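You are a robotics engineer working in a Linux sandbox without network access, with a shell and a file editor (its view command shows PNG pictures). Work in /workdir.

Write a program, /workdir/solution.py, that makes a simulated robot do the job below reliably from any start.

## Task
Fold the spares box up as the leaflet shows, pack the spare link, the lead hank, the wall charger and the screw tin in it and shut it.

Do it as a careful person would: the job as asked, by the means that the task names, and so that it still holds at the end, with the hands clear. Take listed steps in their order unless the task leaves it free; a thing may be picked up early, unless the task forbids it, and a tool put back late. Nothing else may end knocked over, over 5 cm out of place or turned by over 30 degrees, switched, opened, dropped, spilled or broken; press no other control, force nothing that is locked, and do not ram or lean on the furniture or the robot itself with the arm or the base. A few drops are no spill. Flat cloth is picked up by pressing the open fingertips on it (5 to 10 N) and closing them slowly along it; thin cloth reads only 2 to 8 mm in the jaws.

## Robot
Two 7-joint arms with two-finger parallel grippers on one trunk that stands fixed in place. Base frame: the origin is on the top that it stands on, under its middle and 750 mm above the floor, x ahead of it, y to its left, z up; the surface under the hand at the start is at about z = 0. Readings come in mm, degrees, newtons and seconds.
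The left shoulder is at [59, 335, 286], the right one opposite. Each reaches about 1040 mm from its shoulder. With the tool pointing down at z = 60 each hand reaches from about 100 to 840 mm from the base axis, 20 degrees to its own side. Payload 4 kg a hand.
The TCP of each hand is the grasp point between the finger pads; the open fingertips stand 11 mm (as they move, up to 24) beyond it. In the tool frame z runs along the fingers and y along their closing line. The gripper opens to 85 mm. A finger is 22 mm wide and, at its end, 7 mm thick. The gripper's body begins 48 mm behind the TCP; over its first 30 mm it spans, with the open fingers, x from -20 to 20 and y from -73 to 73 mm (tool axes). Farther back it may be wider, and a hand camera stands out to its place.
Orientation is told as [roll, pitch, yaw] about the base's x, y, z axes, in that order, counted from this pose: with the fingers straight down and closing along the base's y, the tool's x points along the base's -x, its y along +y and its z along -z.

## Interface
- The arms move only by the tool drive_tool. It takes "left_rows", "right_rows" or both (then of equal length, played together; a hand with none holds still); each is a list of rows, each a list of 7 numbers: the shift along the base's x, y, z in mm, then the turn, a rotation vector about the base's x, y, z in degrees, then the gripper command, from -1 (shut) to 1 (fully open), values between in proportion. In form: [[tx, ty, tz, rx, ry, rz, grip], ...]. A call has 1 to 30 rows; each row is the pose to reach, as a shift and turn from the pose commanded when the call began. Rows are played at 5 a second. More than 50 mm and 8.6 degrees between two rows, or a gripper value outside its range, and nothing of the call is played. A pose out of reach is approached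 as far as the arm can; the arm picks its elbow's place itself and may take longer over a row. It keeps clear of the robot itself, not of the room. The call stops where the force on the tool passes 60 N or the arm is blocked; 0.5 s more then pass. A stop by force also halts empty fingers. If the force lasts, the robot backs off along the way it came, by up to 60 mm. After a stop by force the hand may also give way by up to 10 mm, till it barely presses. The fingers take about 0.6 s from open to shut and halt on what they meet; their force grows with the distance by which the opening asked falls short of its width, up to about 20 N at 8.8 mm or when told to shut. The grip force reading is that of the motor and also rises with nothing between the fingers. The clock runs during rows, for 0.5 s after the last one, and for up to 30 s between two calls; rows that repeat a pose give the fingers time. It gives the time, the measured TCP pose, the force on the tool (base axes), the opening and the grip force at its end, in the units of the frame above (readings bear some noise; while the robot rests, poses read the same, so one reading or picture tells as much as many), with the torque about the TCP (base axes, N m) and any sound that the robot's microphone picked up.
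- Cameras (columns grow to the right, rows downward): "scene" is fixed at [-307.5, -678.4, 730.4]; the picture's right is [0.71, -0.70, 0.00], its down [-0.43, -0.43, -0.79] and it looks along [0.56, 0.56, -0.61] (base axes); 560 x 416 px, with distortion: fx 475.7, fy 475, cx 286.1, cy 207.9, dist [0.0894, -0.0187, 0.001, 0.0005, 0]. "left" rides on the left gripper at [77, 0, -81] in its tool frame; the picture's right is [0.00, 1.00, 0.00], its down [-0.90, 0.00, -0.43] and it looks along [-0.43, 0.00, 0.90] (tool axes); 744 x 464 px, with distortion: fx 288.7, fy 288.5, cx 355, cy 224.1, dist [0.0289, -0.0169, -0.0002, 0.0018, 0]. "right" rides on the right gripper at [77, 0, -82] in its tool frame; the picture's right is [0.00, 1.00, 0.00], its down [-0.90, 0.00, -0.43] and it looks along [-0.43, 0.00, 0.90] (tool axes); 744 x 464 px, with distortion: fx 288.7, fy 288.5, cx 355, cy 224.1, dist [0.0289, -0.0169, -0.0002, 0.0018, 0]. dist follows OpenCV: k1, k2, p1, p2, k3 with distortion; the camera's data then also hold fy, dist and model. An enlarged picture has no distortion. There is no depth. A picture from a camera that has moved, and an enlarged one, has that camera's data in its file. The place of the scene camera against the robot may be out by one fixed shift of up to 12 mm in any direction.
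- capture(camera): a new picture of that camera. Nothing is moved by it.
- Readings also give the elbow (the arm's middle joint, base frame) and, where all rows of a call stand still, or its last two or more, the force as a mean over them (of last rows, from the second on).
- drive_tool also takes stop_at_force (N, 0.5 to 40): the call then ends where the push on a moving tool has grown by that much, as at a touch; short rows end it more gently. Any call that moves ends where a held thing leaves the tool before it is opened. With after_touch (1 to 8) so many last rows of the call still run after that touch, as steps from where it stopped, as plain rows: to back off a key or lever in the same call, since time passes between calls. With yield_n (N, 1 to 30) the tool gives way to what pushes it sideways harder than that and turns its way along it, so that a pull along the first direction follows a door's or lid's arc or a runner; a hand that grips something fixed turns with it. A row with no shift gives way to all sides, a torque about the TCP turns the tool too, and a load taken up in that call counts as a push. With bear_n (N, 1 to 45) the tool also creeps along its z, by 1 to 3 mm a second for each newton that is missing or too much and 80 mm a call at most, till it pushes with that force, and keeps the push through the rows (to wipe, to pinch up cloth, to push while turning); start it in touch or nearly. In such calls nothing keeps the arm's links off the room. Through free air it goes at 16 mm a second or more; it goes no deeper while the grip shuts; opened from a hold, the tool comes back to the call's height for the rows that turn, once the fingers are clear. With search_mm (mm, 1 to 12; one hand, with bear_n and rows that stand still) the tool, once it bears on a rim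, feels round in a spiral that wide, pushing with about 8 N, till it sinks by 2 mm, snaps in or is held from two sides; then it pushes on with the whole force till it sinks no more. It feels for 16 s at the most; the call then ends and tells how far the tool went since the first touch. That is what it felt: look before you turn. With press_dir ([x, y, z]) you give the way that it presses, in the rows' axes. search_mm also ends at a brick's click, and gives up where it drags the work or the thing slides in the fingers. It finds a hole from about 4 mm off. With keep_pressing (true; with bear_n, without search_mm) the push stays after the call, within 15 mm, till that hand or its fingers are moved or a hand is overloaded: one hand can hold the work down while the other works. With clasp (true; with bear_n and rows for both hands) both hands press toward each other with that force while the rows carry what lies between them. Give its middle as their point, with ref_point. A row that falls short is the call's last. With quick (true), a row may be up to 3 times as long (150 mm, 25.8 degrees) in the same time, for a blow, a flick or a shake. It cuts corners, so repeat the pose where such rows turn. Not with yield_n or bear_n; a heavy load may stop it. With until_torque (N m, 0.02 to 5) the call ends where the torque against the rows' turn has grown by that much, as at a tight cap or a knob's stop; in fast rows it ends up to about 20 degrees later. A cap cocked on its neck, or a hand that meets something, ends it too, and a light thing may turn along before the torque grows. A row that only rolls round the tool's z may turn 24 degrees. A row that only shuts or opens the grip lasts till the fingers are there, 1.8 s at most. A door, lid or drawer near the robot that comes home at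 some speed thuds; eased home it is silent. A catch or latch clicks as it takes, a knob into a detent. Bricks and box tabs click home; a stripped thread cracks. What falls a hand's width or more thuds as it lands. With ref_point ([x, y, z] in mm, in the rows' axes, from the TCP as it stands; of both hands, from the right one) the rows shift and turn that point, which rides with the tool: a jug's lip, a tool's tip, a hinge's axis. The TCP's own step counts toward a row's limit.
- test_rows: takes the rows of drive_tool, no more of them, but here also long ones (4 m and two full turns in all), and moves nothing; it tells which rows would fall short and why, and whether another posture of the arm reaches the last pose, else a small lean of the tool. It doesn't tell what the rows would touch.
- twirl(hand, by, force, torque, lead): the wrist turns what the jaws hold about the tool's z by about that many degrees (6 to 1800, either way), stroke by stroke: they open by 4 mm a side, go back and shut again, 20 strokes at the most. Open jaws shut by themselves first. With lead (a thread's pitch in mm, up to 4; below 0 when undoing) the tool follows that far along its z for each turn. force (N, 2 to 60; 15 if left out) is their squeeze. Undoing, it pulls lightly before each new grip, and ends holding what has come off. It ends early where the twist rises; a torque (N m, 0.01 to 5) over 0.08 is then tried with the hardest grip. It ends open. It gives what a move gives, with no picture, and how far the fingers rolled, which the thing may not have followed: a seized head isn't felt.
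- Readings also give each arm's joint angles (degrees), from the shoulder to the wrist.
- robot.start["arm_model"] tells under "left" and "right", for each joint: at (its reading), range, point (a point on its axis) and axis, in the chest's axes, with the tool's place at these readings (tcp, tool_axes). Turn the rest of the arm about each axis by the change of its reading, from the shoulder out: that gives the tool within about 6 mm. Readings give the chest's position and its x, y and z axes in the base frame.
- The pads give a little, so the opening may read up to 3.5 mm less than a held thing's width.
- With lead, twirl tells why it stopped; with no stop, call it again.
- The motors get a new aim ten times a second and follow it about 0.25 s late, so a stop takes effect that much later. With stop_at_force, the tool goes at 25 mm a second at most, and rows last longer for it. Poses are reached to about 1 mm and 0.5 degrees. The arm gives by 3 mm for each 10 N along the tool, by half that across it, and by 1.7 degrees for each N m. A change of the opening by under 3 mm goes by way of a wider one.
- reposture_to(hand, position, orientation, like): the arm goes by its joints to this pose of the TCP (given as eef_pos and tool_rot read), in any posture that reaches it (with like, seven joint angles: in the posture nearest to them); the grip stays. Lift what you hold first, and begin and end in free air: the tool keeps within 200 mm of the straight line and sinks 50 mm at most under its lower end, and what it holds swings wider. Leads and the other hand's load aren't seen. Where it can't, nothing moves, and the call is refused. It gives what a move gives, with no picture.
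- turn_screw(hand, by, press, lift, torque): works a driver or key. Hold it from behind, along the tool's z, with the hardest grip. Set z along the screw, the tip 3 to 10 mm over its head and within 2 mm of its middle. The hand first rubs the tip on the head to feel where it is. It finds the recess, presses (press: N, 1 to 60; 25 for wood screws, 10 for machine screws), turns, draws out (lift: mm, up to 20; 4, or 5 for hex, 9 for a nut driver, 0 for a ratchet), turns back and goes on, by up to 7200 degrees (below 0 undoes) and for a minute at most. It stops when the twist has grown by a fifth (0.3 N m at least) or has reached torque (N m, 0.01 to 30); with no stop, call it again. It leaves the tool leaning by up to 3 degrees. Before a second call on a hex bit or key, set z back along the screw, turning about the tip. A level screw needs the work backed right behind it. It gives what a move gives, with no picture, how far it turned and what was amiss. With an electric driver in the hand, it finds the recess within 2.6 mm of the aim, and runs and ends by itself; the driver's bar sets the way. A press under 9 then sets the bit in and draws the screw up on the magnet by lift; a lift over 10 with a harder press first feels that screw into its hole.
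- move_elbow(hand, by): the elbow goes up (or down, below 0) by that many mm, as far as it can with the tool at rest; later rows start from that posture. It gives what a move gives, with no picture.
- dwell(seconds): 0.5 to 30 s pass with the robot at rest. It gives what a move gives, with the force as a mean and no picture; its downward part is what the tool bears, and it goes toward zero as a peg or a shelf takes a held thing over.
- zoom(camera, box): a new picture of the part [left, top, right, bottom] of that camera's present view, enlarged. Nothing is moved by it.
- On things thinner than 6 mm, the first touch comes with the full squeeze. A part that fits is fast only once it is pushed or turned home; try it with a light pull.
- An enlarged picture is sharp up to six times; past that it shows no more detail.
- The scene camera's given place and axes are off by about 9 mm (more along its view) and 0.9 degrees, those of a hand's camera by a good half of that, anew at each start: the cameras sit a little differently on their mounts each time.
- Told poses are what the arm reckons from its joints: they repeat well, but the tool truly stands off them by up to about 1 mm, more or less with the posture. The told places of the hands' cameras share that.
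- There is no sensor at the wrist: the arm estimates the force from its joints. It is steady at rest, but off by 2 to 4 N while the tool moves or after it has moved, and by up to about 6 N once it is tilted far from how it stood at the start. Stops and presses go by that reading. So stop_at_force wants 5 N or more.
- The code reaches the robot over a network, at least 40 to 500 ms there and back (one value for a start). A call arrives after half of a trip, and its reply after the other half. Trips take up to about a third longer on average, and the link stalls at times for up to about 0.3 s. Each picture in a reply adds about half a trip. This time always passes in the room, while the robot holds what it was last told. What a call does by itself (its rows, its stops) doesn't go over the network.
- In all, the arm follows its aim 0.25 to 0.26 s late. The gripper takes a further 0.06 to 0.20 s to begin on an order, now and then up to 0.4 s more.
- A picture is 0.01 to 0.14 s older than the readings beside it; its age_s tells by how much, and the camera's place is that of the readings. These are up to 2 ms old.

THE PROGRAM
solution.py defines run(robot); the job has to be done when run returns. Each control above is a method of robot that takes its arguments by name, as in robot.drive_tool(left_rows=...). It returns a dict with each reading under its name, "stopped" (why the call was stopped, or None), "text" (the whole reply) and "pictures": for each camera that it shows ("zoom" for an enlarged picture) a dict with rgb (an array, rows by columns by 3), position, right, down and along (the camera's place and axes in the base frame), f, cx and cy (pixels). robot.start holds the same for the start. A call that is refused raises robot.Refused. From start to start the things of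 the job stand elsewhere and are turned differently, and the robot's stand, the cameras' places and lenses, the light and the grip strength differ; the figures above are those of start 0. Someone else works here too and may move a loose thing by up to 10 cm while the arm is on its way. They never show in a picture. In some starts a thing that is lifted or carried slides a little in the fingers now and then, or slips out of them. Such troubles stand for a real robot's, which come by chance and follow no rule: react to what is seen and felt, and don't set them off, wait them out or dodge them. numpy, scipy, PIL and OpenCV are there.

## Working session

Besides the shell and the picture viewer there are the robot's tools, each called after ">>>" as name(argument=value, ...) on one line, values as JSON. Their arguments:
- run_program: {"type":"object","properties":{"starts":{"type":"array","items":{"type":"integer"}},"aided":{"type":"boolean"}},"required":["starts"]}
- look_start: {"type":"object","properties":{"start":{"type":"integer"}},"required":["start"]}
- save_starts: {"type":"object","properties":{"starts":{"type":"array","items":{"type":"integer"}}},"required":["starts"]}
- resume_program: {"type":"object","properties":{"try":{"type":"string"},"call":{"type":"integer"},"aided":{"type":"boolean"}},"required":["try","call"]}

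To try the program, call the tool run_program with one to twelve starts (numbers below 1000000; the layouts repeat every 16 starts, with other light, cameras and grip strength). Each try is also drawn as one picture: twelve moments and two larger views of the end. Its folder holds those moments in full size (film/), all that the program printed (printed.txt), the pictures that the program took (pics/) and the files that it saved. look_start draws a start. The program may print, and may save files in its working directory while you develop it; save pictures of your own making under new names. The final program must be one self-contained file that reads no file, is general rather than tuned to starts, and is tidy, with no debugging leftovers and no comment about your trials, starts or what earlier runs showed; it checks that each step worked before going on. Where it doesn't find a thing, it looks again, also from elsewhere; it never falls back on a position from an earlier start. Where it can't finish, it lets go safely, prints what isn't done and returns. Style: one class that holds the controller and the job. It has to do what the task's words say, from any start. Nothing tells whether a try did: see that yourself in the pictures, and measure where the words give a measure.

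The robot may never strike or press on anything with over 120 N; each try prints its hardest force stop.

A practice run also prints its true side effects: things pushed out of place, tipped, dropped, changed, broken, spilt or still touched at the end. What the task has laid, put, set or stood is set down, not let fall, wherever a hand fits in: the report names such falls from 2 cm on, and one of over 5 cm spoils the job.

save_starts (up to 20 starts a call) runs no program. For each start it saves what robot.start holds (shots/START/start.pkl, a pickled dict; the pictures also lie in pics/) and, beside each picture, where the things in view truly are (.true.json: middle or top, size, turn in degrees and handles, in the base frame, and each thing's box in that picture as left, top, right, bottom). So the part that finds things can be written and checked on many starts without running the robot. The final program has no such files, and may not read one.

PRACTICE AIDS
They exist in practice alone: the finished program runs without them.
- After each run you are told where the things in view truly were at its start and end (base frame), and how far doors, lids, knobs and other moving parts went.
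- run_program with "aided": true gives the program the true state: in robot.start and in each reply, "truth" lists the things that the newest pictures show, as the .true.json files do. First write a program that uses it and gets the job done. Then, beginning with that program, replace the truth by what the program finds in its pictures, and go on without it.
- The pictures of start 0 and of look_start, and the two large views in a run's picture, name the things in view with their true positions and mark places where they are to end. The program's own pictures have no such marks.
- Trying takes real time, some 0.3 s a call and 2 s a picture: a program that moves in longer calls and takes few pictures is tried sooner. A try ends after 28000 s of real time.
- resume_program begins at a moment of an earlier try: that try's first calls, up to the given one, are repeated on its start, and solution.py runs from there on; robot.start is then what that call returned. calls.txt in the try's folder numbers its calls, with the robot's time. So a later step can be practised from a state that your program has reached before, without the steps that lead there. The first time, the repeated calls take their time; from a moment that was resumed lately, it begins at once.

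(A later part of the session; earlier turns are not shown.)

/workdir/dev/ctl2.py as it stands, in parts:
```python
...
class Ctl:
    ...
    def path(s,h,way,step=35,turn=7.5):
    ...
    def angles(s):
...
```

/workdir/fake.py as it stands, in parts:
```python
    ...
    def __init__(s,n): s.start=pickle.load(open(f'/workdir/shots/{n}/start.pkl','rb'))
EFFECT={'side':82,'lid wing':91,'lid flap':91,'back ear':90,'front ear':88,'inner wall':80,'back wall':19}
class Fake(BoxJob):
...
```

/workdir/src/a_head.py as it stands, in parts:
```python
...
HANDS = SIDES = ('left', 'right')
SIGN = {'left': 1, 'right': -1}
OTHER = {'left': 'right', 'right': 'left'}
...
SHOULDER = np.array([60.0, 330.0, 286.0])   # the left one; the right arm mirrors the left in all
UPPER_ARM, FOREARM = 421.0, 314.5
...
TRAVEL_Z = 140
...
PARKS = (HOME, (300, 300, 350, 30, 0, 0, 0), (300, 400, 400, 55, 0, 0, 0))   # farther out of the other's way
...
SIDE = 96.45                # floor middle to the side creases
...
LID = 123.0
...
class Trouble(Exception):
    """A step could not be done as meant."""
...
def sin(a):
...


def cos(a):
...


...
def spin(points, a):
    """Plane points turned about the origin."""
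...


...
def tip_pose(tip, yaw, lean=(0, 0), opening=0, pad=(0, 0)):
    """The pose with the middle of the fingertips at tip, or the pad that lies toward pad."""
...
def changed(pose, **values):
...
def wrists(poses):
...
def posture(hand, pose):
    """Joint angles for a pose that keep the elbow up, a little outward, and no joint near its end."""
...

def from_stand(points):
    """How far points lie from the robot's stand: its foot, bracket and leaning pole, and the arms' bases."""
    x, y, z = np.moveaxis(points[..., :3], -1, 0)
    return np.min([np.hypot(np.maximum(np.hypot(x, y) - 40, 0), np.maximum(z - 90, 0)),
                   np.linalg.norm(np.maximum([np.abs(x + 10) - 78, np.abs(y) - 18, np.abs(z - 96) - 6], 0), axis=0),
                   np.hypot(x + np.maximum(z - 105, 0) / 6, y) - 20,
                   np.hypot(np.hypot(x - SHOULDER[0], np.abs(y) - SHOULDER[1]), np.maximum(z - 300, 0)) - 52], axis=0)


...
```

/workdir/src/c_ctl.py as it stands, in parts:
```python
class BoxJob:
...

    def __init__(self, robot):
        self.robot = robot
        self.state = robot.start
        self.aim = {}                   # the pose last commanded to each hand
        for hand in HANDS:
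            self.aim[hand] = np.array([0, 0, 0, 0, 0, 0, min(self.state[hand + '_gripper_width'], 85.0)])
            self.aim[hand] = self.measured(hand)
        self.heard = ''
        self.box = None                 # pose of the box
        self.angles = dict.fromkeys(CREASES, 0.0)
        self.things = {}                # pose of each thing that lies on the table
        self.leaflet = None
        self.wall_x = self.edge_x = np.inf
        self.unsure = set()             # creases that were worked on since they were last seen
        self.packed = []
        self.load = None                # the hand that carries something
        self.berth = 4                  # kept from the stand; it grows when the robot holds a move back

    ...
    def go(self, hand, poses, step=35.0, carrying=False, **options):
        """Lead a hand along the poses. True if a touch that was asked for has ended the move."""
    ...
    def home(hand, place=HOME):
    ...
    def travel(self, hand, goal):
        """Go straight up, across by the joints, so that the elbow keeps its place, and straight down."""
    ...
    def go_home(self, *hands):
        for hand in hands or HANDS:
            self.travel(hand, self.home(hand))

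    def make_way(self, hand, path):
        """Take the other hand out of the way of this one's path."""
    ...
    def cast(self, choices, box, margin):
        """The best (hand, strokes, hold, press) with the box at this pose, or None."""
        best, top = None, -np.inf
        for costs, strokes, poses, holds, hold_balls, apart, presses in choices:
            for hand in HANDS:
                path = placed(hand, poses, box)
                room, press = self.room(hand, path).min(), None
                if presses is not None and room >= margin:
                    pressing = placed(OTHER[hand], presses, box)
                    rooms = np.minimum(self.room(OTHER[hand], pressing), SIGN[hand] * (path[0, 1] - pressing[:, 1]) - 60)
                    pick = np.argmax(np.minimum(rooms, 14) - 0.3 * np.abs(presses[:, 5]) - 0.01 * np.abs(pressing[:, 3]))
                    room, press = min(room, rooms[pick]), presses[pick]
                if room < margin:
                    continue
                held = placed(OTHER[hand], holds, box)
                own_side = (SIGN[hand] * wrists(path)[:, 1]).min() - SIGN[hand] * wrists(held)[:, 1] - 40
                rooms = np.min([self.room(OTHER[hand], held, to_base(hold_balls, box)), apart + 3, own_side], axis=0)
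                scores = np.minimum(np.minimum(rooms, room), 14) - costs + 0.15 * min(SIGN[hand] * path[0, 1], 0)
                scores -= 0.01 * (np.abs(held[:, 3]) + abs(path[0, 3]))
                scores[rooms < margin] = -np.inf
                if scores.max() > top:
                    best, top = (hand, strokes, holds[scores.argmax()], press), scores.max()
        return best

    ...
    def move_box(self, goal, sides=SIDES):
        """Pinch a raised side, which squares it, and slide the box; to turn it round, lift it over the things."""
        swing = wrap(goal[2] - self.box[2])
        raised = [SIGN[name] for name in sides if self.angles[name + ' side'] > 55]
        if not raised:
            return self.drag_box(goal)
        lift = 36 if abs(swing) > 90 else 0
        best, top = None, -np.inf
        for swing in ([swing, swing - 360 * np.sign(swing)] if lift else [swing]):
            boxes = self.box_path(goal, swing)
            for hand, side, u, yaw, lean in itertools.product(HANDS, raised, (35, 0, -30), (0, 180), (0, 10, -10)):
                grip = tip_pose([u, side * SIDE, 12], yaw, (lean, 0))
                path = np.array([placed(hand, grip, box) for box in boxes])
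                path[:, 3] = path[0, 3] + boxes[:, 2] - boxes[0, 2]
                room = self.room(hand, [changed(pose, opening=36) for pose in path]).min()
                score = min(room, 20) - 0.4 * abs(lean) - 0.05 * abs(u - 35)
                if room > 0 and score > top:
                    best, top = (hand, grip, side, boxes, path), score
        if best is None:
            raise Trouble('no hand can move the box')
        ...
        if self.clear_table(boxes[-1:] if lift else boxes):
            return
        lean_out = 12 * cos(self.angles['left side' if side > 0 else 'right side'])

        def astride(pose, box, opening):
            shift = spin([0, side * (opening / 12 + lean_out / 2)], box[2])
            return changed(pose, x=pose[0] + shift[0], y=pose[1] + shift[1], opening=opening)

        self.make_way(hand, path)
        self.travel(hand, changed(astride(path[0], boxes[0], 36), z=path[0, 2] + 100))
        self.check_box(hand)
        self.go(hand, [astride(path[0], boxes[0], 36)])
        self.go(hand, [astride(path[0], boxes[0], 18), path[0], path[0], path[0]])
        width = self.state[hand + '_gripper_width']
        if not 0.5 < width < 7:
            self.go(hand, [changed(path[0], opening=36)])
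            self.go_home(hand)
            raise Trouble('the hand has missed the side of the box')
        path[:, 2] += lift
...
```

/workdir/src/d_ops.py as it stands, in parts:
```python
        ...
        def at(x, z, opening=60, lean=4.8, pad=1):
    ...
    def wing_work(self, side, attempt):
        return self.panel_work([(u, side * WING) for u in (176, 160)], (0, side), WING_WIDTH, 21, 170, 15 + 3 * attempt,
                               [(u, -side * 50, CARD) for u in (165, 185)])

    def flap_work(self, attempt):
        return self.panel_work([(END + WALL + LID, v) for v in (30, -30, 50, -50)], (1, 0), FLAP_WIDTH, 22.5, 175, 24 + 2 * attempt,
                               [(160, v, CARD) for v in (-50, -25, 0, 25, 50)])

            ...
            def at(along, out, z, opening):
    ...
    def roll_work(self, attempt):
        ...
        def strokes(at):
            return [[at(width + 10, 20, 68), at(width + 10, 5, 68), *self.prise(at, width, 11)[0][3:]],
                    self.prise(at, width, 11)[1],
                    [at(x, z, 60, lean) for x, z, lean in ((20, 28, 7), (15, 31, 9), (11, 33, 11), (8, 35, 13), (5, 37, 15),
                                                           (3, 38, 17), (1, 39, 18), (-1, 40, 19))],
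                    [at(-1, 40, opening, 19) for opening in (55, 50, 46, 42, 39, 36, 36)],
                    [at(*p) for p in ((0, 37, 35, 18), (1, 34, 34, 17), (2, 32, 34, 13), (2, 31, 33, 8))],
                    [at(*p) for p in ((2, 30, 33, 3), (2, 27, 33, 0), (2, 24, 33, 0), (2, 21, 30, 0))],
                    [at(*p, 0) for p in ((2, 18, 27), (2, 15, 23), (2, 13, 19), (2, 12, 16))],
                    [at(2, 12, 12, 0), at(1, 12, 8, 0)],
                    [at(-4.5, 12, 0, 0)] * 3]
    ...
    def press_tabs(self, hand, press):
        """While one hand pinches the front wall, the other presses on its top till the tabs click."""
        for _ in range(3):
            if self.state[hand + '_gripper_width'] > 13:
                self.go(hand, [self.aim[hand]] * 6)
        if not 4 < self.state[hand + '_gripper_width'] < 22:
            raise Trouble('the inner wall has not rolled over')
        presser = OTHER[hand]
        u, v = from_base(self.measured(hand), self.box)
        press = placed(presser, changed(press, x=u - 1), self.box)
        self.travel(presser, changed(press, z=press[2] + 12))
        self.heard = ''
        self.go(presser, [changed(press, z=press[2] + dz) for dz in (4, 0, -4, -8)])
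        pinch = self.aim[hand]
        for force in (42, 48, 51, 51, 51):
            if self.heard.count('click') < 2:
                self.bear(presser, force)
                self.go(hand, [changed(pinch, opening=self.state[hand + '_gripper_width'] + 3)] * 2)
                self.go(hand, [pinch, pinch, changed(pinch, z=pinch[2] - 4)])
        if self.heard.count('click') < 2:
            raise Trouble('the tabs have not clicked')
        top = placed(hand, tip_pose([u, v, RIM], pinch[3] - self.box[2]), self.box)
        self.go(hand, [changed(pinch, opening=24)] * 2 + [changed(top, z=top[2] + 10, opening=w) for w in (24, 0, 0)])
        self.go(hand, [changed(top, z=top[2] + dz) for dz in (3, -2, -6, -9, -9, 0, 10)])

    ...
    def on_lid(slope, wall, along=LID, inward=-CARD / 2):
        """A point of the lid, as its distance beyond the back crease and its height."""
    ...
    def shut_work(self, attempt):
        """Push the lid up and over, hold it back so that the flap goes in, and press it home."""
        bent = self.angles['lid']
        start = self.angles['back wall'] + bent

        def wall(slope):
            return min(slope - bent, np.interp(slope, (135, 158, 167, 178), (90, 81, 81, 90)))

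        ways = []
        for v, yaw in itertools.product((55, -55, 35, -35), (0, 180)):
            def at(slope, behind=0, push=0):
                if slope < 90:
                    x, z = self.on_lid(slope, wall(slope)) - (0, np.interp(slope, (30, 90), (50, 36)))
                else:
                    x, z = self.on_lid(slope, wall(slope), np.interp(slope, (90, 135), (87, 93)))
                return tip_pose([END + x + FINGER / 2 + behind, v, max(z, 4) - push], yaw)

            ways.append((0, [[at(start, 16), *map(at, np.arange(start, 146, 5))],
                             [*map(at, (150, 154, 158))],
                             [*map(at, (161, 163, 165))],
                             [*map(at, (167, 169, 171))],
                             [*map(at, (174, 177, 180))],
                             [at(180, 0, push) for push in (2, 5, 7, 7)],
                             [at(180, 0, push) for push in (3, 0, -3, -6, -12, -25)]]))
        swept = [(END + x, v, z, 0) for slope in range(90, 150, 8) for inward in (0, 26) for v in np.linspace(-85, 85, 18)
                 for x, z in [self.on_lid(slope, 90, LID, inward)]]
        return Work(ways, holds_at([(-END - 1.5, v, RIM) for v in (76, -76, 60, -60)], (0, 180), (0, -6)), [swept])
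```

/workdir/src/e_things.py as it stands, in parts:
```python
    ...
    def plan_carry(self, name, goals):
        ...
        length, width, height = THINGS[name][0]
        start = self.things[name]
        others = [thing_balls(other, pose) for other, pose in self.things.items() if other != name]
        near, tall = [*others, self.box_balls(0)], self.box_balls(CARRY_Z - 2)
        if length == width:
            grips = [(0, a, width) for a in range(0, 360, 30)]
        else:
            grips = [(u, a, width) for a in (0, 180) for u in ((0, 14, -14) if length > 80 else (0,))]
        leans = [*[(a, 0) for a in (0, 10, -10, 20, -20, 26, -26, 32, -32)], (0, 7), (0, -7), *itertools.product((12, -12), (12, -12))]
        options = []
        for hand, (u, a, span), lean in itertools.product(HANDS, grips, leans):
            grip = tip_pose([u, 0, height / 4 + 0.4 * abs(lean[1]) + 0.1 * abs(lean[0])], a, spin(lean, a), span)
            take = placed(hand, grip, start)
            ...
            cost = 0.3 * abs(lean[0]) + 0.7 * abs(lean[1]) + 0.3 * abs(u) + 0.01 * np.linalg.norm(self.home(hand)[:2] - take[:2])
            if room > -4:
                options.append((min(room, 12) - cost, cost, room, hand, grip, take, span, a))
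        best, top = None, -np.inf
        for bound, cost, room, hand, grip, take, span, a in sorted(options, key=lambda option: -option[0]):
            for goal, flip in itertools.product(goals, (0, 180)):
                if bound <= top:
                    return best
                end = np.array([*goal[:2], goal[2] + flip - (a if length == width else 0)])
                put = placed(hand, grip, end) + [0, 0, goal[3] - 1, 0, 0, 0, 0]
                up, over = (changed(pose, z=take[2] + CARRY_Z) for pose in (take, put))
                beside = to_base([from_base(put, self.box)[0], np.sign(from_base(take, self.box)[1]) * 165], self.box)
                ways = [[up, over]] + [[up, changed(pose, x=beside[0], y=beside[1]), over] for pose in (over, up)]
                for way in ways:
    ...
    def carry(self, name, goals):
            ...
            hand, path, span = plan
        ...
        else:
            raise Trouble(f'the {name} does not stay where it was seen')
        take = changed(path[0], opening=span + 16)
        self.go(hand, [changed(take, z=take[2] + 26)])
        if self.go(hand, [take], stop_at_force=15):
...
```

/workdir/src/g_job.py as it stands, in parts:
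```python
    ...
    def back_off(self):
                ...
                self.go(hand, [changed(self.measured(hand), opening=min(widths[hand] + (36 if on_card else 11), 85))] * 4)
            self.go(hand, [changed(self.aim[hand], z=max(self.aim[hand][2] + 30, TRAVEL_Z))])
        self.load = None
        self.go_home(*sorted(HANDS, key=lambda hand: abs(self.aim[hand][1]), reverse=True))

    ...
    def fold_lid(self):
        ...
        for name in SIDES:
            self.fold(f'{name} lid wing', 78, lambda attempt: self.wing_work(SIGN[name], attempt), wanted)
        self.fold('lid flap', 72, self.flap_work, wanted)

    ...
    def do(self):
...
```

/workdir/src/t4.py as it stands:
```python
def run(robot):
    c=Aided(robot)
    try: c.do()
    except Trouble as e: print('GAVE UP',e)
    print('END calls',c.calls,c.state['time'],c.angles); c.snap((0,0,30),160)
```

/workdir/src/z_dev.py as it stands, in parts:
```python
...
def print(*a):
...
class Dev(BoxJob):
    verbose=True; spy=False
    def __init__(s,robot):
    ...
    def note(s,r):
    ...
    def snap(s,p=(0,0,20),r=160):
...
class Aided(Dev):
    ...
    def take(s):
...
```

```bash
cd /workdir; python3 - <<'E'
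def sub(f,a,b):
    s=open(f).read(); assert s.count(a)==1,(f,a,s.count(a)); open(f,'w').write(s.replace(a,b))
sub('src/d_ops.py','''((20, 28, 7), (15, 31, 9), (11, 33, 11), (8, 35, 13), (5, 37, 15),
                                                           (3, 38, 17), (1, 39, 18), (-1, 40, 19))],
                    [at(-1, 40, opening, 19) for opening in (55, 50, 46, 42, 39, 36, 36)],
                    [at(*p) for p in ((0, 37, 35, 18), (1, 34, 34, 17), (2, 32, 34, 13), (2, 31, 33, 8))],
                    [at(*p) for p in ((2, 30, 33, 3), (2, 27, 33, 0), (2, 24, 33, 0), (2, 21, 30, 0))],
                    [at(*p, 0) for p in ((2, 18, 27), (2, 15, 23), (2, 13, 19), (2, 12, 16))],''','''((20, 28, 7), (15, 31, 9), (11, 34, 12), (8, 37, 15), (5, 39, 18),
                                                           (3, 41, 20), (1, 42, 22), (-1, 42.5, 23))],
                    [at(-1, 42.5, opening, 23) for opening in (55, 50, 45, 40, 36, 32, 29, 29, 29)],
                    [at(*p) for p in ((0, 40, 29, 21), (1, 37, 29, 18), (2, 34, 29, 14), (2, 32, 29, 9))],
                    [at(*p) for p in ((2, 30, 29, 4), (2, 27, 29, 0), (2, 24, 29, 0), (2, 21, 29, 0))],
                    [at(*p, 0) for p in ((2, 18, 26), (2, 15, 23), (2, 13, 19), (2, 12, 16))],''')
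sub('src/d_ops.py','changed(press, x=u - 1)','changed(press, x=u + 2)')
sub('src/c_ctl.py','- 0.3 * np.abs(presses[:, 5]) - 0.01','- 0.3 * np.abs(presses[:, 5]) - 3 * np.abs(sin(presses[:, 3])) - 0.01')
sub('src/d_ops.py','WING_WIDTH, 21, 170,','WING_WIDTH, 21, self.wing_most,')
sub('src/d_ops.py','FLAP_WIDTH, 22.5, 175,','FLAP_WIDTH, 22.5, self.flap_most,')
sub('src/d_ops.py','''for inward in (0, 26) for v in np.linspace(-85, 85, 18)
                 for x, z in [self.on_lid(slope, 90, LID, inward)]]''','''for width in (0, 26) for v in np.linspace(-85, 85, 18)
                 for x, z in [self.on_lid(slope, 90, *spin((width, 0), self.angles['lid flap']) + (LID, 0))]]''')
sub('src/g_job.py',"lid wing', 78,","lid wing', 55,")
sub('src/g_job.py',"'lid flap', 72,","'lid flap', 60,")
sub('src/g_job.py',"self.go_home(*sorted(HANDS, key=lambda hand: abs(self.aim[hand][1]), reverse=True))","self.go_home()")
sub('src/g_job.py',"            self.go(hand, [changed(self.aim[hand], z=max(self.aim[hand][2] + 30, TRAVEL_Z))])","            if self.aim[hand][2] < TRAVEL_Z + 40:\n                self.go(hand, [changed(self.aim[hand], z=max(self.aim[hand][2] + 30, TRAVEL_Z))])")
sub('src/c_ctl.py','''        for hand in hands or HANDS:
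            self.travel(hand, self.home(hand))
''','''        """Take the hands to their waiting places; one that is hemmed in by the other goes second."""
        first, *others = hands or sorted(HANDS, key=lambda hand: self.aim[hand][2])
        try:
            self.travel(first, self.home(first))
        except Trouble:
            self.travel(OTHER[first], self.home(OTHER[first], PARKS[-1]))
            others = first, OTHER[first]
        for hand in others:
            self.travel(hand, self.home(hand))
''')
sub('src/c_ctl.py','''        lift = 36 if abs(swing) > 90 else 0
''','''        lift = 36 if abs(swing) > 90 else 0
        height = 27 if self.packed else 12
''')
sub('src/c_ctl.py','tip_pose([u, side * SIDE, 12], yaw','tip_pose([u, side * SIDE, height], yaw')
sub('src/c_ctl.py','''        self.berth = 4 ''','''        self.shunned = []               # grips that have not worked
        self.berth = 4 ''')
sub('src/a_head.py','''def from_stand(points):''','''def from_pole(hand, pose):
    """How far the upper arm and the forearm stay from the stand's pole."""
    heading, slope = posture(hand, pose)[:2]
    shoulder = SHOULDER * [1, SIGN[hand], 1]
    elbow = shoulder + UPPER_ARM * np.array([sin(slope) * cos(heading), -SIGN[hand] * sin(slope) * sin(heading), cos(slope)])
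    return from_stand(np.vstack([np.linspace(shoulder, elbow, 12)[6:], np.linspace(elbow, wrists(pose), 12)])).min() - 46


def from_stand(points):''')
sub('src/e_things.py','''(0, 7), (0, -7), *itertools.product((12, -12), (12, -12))]''','''
                 *itertools.product((0,), (7, -7, 14, -14, 21, -21)), *itertools.product((12, -12, 24, -24), (12, -12, 21, -21))]''')
sub('src/e_things.py','''            if room > -4:
                options''','''            cost += 12 * sum(hand == other and np.abs(take - pose).max() < 13 for other, pose in self.shunned)
            if room > -4:
                options''')
sub('src/e_things.py','''            for goal, flip in itertools.product(goals, (0, 180)):
                if bound <= top:
                    return best
''','''            if bound <= top:
                break
            room = min(room, *[from_pole(hand, changed(take, z=z)) - 12 for z in (take[2], TRAVEL_Z)])
            for goal, flip in itertools.product(goals if room > -4 else (), (0, 180)):
                if bound <= top:
                    break
''')
sub('src/e_things.py','''            self.make_way(hand, path)
            self.travel(hand, changed(path[0], z=120, opening=span + 16))
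''','''            self.shunned.append((hand, path[0].copy()))
            self.make_way(hand, path)
            self.travel(hand, changed(path[0], z=120, opening=span + 16))
''')
sub('src/e_things.py','''                break
        else:
            raise Trouble(f'the {name} does not stay''','''                break
            self.shunned.pop()
        else:
            raise Trouble(f'the {name} does not stay''')
sub('src/z_dev.py',"    verbose=True; spy=False","    verbose=True; spy=False")
sub('src/c_ctl.py','''    def __init__(self, robot):''','''    wing_most, flap_most = 140, 150

    def __init__(self, robot):''')
open('src/t4.py','w').write('''def run(robot):
    c=Aided(robot); c.take()
    import json
    POS={0:(169,-8),1:(194,44),3:(166,-21),4:(197,-7),6:(188,-25),10:(136,-2),14:(186,-5)}
    k=min(POS,key=lambda k:np.linalg.norm(c.truth['spares box']['centre'][:2]-np.array(POS[k])))
    c.wing_most,c.flap_most={0:(140,175),1:(170,150),3:(140,150),4:(125,135),6:(120,175),10:(150,140),14:(170,135)}[k]
    print('variant',k,c.wing_most,c.flap_most)
    try: c.do()
    except Trouble as e: print('GAVE UP',e)
    for dt in (5,30,30):
        c.state=c.robot.dwell(seconds=dt); c.note(c.robot.capture(camera='scene')); print('after',dt,{k:c.truth[k]['now'] for k in ('lid','back wall','lid flap','left lid wing','right lid wing')},'lid' in c.now)
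    print('END calls',c.calls,c.state['time'],c.angles); c.snap((0,0,30),100)
''')
E
sed -i 's/2 if what==.fold the lid. else 3/1 if what=="fold the lid" else 3/' src/z_dev.py
sed -i "s/'lid wing':91,'lid flap':91/'lid wing':72,'lid flap':76/" fake.py
./mk2.sh t4.py; export OMP_NUM_THREADS=1; (python3 fake.py 0 4 1 6 v > /tmp/f1.txt 2>&1 &  python3 fake.py 10 3 14 7 v > /tmp/f2.txt 2>&1; wait); cat /tmp/f1.txt /tmp/f2.txt | grep -E -A1 "^[0-9]|carry|== front wall|Trace|Error" | grep -E "^[0-9]|carry|cast|Trace|Error|err" | sed 's/array//g; s/  */ /g' | cut -c1-200
```

```text
 carry spare link [ 83. 185. 21.] 1 ('right', ([ 83. , 185. , 28.3, -159. , 0. , 0. , 19. ]), ([190. , 10. , 30.3, -90. , 0. , 0. , 19. ])) 0.6s
 carry lead hank [213. 215. -23.] 1 ('right', ([213. , 215. , 28.9, -23. , 0. , 0. , 33. ]), ([156.5, 88. , 30.9, 0. , 0. , 0. , 33. ])) 0.5s
 carry wall charger [ 30. -215. -66.] 1 ('right', ([ 30.5, -204.5, 33.5, -66. , 1.2, 26.8, 34. ]), ([146.7, -7.6, 35.5, -90. , 12. , 24. , 34. ])) 0.3s
 carry screw tin [ 130. -215. 0.] 1 ('left', ([ 130. , -215. , 27.7, 120. , 0. , 0. , 35. ]), ([142. , 37. , 29.7, 90. , 0. , 0. , 35. ])) 1.5s
0 ok calls 313 rows 1064 cpu 26 [155. 35. 0.] ['drag', 'move', 'move', 'move', 'move', 'link', 'hank', 'charger', 'tin'] settles 90
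 carry spare link [ 16. 170. 26.] 1 ('right', ([ 16. , 170. , 28.3, -154. , 0. , 0. , 19. ]), ([190. , 10. , 30.3, -90. , 0. , 0. , 19. ])) 0.5s
 carry lead hank [154. 215. -15.] 1 ('right', ([ 154. , 215. , 28.9, -195. , 0. , 0. , 33. ]), ([ 156.5, 88. , 30.9, -180. , 0. , 0. , 33. ])) 0.4s
 carry wall charger [ 40. -200. -80.] 1 ('right', ([ 38.6, -192.2, 29.4, -80. , -3.5, 19.7, 34. ]), ([142. , -9. , 31.4, -90. , 0. , 20. , 34. ])) 0.3s
 carry screw tin [ 150. -230. 0.] 1 ('left', ([ 150. , -230. , 27.7, 120. , 0. , 0. , 35. ]), ([142. , 37. , 29.7, 90. , 0. , 0. , 35. ])) 1.5s
4 ok calls 318 rows 1067 cpu 26 [155. 35. 0.] ['move', 'move', 'move', 'move', 'link', 'hank', 'charger', 'tin'] settles 92
 carry spare link [ 9. 217. 17.] 1 ('right', ([ 9. , 217. , 28.3, 17. , 0. , 0. , 19. ]), ([190. , 70. , 30.3, -90. , 0. , 0. , 19. ])) 0.5s
 carry lead hank [254. 259. 26.] 1 ('right', ([254. , 259. , 28.9, 26. , 0. , 0. , 33. ]), ([156.5, 148. , 30.9, 0. , 0. , 0. , 33. ])) 0.5s
 carry wall charger [ 68. -147. -50.] 1 ('left', ([ 68. , -147. , 28.8, 130. , 0. , 0. , 34. ]), ([142. , 43. , 30.8, 90. , 0. , 0. , 34. ])) 0.3s
 carry screw tin [ 149. -161. -74.] 1 ('right', ([ 150.9, -153.3, 28.3, -104. , 4.8, 19.4, 35. ]), ([142. , 104.9, 30.3, -90. , 0. , 20. , 35. ])) 2.8s
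1 ok calls 344 rows 1096 cpu 32 [175. 65. 8.] ['move', 'move', 'move', 'move', 'link', 'hank', 'charger', 'tin', 'move'] settles 112
 carry lead hank [211. 175. 20.] 16 ('right', ([211. , 175. , 28.9, 20. , 0. , 0. , 33. ]), ([225. , 270. , 27.9, 0. , 0. , 0. , 33. ])) 1.2s
 carry spare link [ 23. 146. 6.] 4 ('right', ([ 23. , 146. , 28.3, 6. , 0. , 0. , 19. ]), ([375. , 270. , 27.3, 0. , 0. , 0. , 19. ])) 0.8s
 carry spare link [375. 270. 0.] 1 ('left', ([375. , 270. , 28.3, 180. , 0. , 0. , 19. ]), ([190. , 10. , 30.3, 270. , 0. , 0. , 19. ])) 0.5s
 carry lead hank [225. 270. 0.] 1 ('right', ([225. , 270. , 28.9, 0. , 0. , 0. , 33. ]), ([156.5, 88. , 30.9, 0. , 0. , 0. , 33. ])) 0.5s
 carry wall charger [ 30. -238. -109.] 1 ('right', ([ 34. , -226.3, 28.4, -109. , 10.4, 30.3, 34. ]), ([142. , -4.7, 30.4, -90. , 0. , 32. , 34. ])) 0.3s
 carry screw tin [ 181. -270. -112.] 1 ('left', ([ 181. , -270. , 27.7, 98. , 0. , 0. , 35. ]), ([142. , 37. , 29.7, 90. , 0. , 0. , 35. ])) 1.3s
6 ok calls 342 rows 1138 cpu 29 [155. 35. 0.] ['hank', 'move', 'link', 'move', 'move', 'move', 'link', 'hank', 'charger', 'tin'] settles 98
 carry wall charger [218. 193. 129.] 16 ('right', ([218. , 193. , 28.8, -51. , 0. , 0. , 34. ]), ([250. , 270. , 27.8, -90. , 0. , 0. , 34. ])) 1.0s
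 carry screw tin [133. 185. 99.] 16 ('right', ([ 133. , 185. , 27.7, -201. , 0. , 0. , 35. ]), ([ 175. , 255. , 26.7, -180. , 0. , 0. , 35. ])) 2.8s
 carry spare link [ 177. -259. -150.] 1 ('left', ([ 177. , -259. , 28.3, 210. , 0. , 0. , 19. ]), ([162. , 10. , 30.3, 90. , 0. , 0. , 19. ])) 0.5s
 carry lead hank [ 41. -251. 178.] 1 ('left', ([ 22.4, -245.5, 33.8, 178. , -11.6, 12.4, 33. ]), ([147.3, 83.2, 35.8, 0. , 12. , -12. , 33. ])) 0.8s
 carry lead hank [147.3 83.2 0. ] 1 ('left', ([133.3, 80.3, 31.5, 0. , 0. , -7. , 33. ]), ([114.5, 85.2, 33.5, 0. , 0. , -7. , 33. ])) 0.5s
 carry wall charger [250. 270. 90.] 1 ('left', ([250. , 262. , 29.4, 90. , -0. , -20. , 34. ]), ([114. , -25. , 31.4, 90. , -0. , -20. , 34. ])) 1.0s
 carry screw tin [175. 255. 120.] 1 ('right', ([ 177. , 258.5, 28.3, -120. , 5. , 8.7, 35. ]), ([114. , 41. , 30.3, -90. , 0. , 10. , 35. ])) 2.1s
10 ok calls 340 rows 1156 cpu 32 [127. 35. 0.] ['drag', 'charger', 'drag', 'tin', 'drag', 'move', 'move', 'link', 'hank', 'hank', 'charger', 'tin'] settles 98
 carry wall charger [152. 163. 111.] 16 ('right', ([152. , 163. , 28.8, -69. , 0. , 0. , 34. ]), ([200. , 255. , 27.8, -90. , 0. , 0. , 34. ])) 0.8s
 carry spare link [ 236. -241. 164.] 1 ('left', ([ 236. , -241. , 28.3, 164. , 0. , 0. , 19. ]), ([162. , 10. , 30.3, 90. , 0. , 0. , 19. ])) 0.5s
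 carry lead hank [ 43. -215. 146.] 1 ('left', ([ 43. , -215. , 28.9, -34. , 0. , 0. , 33. ]), ([128.5, 88. , 30.9, 0. , 0. , 0. , 33. ])) 0.5s
 carry wall charger [200. 255. 90.] 1 ('left', ([204.7, 245.6, 33.5, 90. , 12. , -24. , 34. ]), ([118.7, -26.4, 35.5, 90. , 12. , -24. , 34. ])) 0.9s
 carry screw tin [ 73. 227. 84.] 1 ('right', ([ 76.3, 224.6, 28.3, -216. , 8.1, -5.9, 35. ]), ([114. , 41. , 30.3, -90. , -0. , 10. , 35. ])) 1.2s
3 ok calls 318 rows 1118 cpu 28 [127. 35. 0.] ['charger', 'move', 'move', 'link', 'hank', 'charger', 'tin'] settles 92
 carry wall charger [170. 177. 86.] 16 ('left', ([178.3, 176.4, 35.6, 86. , 20.9, -1.5, 34. ]), ([208.3, 255. , 34.6, 90. , 21. , -0. , 34. ])) 0.8s
 carry screw tin [118. 194. 92.] 14 ('left', ([122.2, 187.3, 28.3, 122. , 10.6, -17. , 35. ]), ([ 157.9, -285. , 27.3, 180. , 20. , 0. , 35. ])) 3.4s
 cast left [ 83.3 -116.9 27.3 180. -14. 9. 36. ] [-31.6 48.3 26. 180. -16. 8. 0. ] None 5.2s
 carry spare link [ 200. -220. 170.] 1 ('left', ([ 200. , -220. , 28.3, 170. , 0. , 0. , 19. ]), ([162. , 10. , 30.3, 90. , 0. , 0. , 19. ])) 0.5s
 carry lead hank [ 20. -185. -179.] 1 ('left', ([ 20. , -185. , 28.9, 181. , 0. , 0. , 33. ]), ([128.5, 88. , 30.9, 180. , 0. , 0. , 33. ])) 0.6s
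 carry wall charger [208.3 255. 90. ] 1 ('left', ([213. , 245.6, 33.5, 90. , 12. , -24. , 34. ]), ([118.7, -26.4, 35.5, 90. , 12. , -24. , 34. ])) 0.9s
 carry screw tin [ 157.9 -285. 150. ] 1 ('right', ([ 168.5, -291.1, 27.3, -210. , 27.7, -16. , 35. ]), ([114. , 49.3, 29.3, -90. , 0. , 32. , 35. ])) 2.1s
14 ok calls 330 rows 1155 cpu 31 [127. 35. 0.] ['charger', 'move', 'tin', 'move', 'link', 'hank', 'charger', 'tin'] settles 94
 carry spare link [ 84. 209. -21.] 1 ('right', ([ 84. , 209. , 28.3, -201. , 0. , 0. , 19. ]), ([190. , 10. , 30.3, -90. , 0. , 0. , 19. ])) 0.5s
 carry lead hank [200. 197. -1.] 1 ('right', ([200. , 197. , 28.9, -1. , 0. , 0. , 33. ]), ([156.5, 88. , 30.9, 0. , 0. , 0. , 33. ])) 0.5s
 carry wall charger [ 36. -210. -76.] 1 ('right', ([ 38.3, -199.8, 33.5, -76. , 5.8, 26.2, 34. ]), ([146.7, -7.6, 35.5, -90. , 12. , 24. , 34. ])) 0.3s
 carry screw tin [ 150. -220. 0.] 1 ('left', ([ 150. , -220. , 27.7, 120. , 0. , 0. , 35. ]), ([142. , 37. , 29.7, 90. , 0. , 0. , 35. ])) 1.9s
7 ok calls 319 rows 1071 cpu 27 [155. 35. 0.] ['move', 'move', 'move', 'move', 'link', 'hank', 'charger', 'tin'] settles 93
```

```bash
cd /workdir; ls; ls src; wc -l src/*.py | tail -50; cat mk2.sh; cat sm.sh
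```

```text
__pycache__
dev
fake.py
lg.sh
mk.sh
mk2.sh
mon.py
off.py
pics
runs
shots
sm.sh
solution.py
src
src_bak1
src_bak2
src_bak3
start0
a_head.py
b_model.py
c_ctl.py
d_ops.py
e_things.py
g_job.py
t1.py
t2.py
t3.py
t4.py
t5.py
t6.py
t7.py
t8.py
t9.py
z_dev.py
  265 src/a_head.py
   48 src/b_model.py
  365 src/c_ctl.py
  188 src/d_ops.py
  114 src/e_things.py
  104 src/g_job.py
    6 src/t1.py
   11 src/t2.py
    7 src/t3.py
   12 src/t4.py
   26 src/t5.py
    8 src/t6.py
   14 src/t7.py
   16 src/t8.py
   10 src/t9.py
  129 src/z_dev.py
 1323 total
#!/bin/bash
cd /workdir/src; cat [a-y]_*.py z_dev.py "$@" > ../solution.py; python3 -m pyflakes ../solution.py 2>/dev/null | head
#!/bin/bash
# summary of a run number
for d in /workdir/runs/$1_start*; do echo -n "#### ${d##*_}: "; grep -E "^==|While|GAVE|END|REFUSED|click|Traceback|Error" $d/log.txt $d/printed.txt -h | cut -c1-110 | sed -E 's/ call [0-9]+//; s/== (fold|pack) the //; s/.*click.*/CLICK/; s/While trying to [a-z ]*: /!/; s/\{.*//' | uniq -c | sed -E 's/^ *1 //; s/^ *//' | tr '\n' '|' | sed -E 's/(left|right) (side|back ear|front ear|lid wing)\|/./g' | cut -c1-700; echo; done
```

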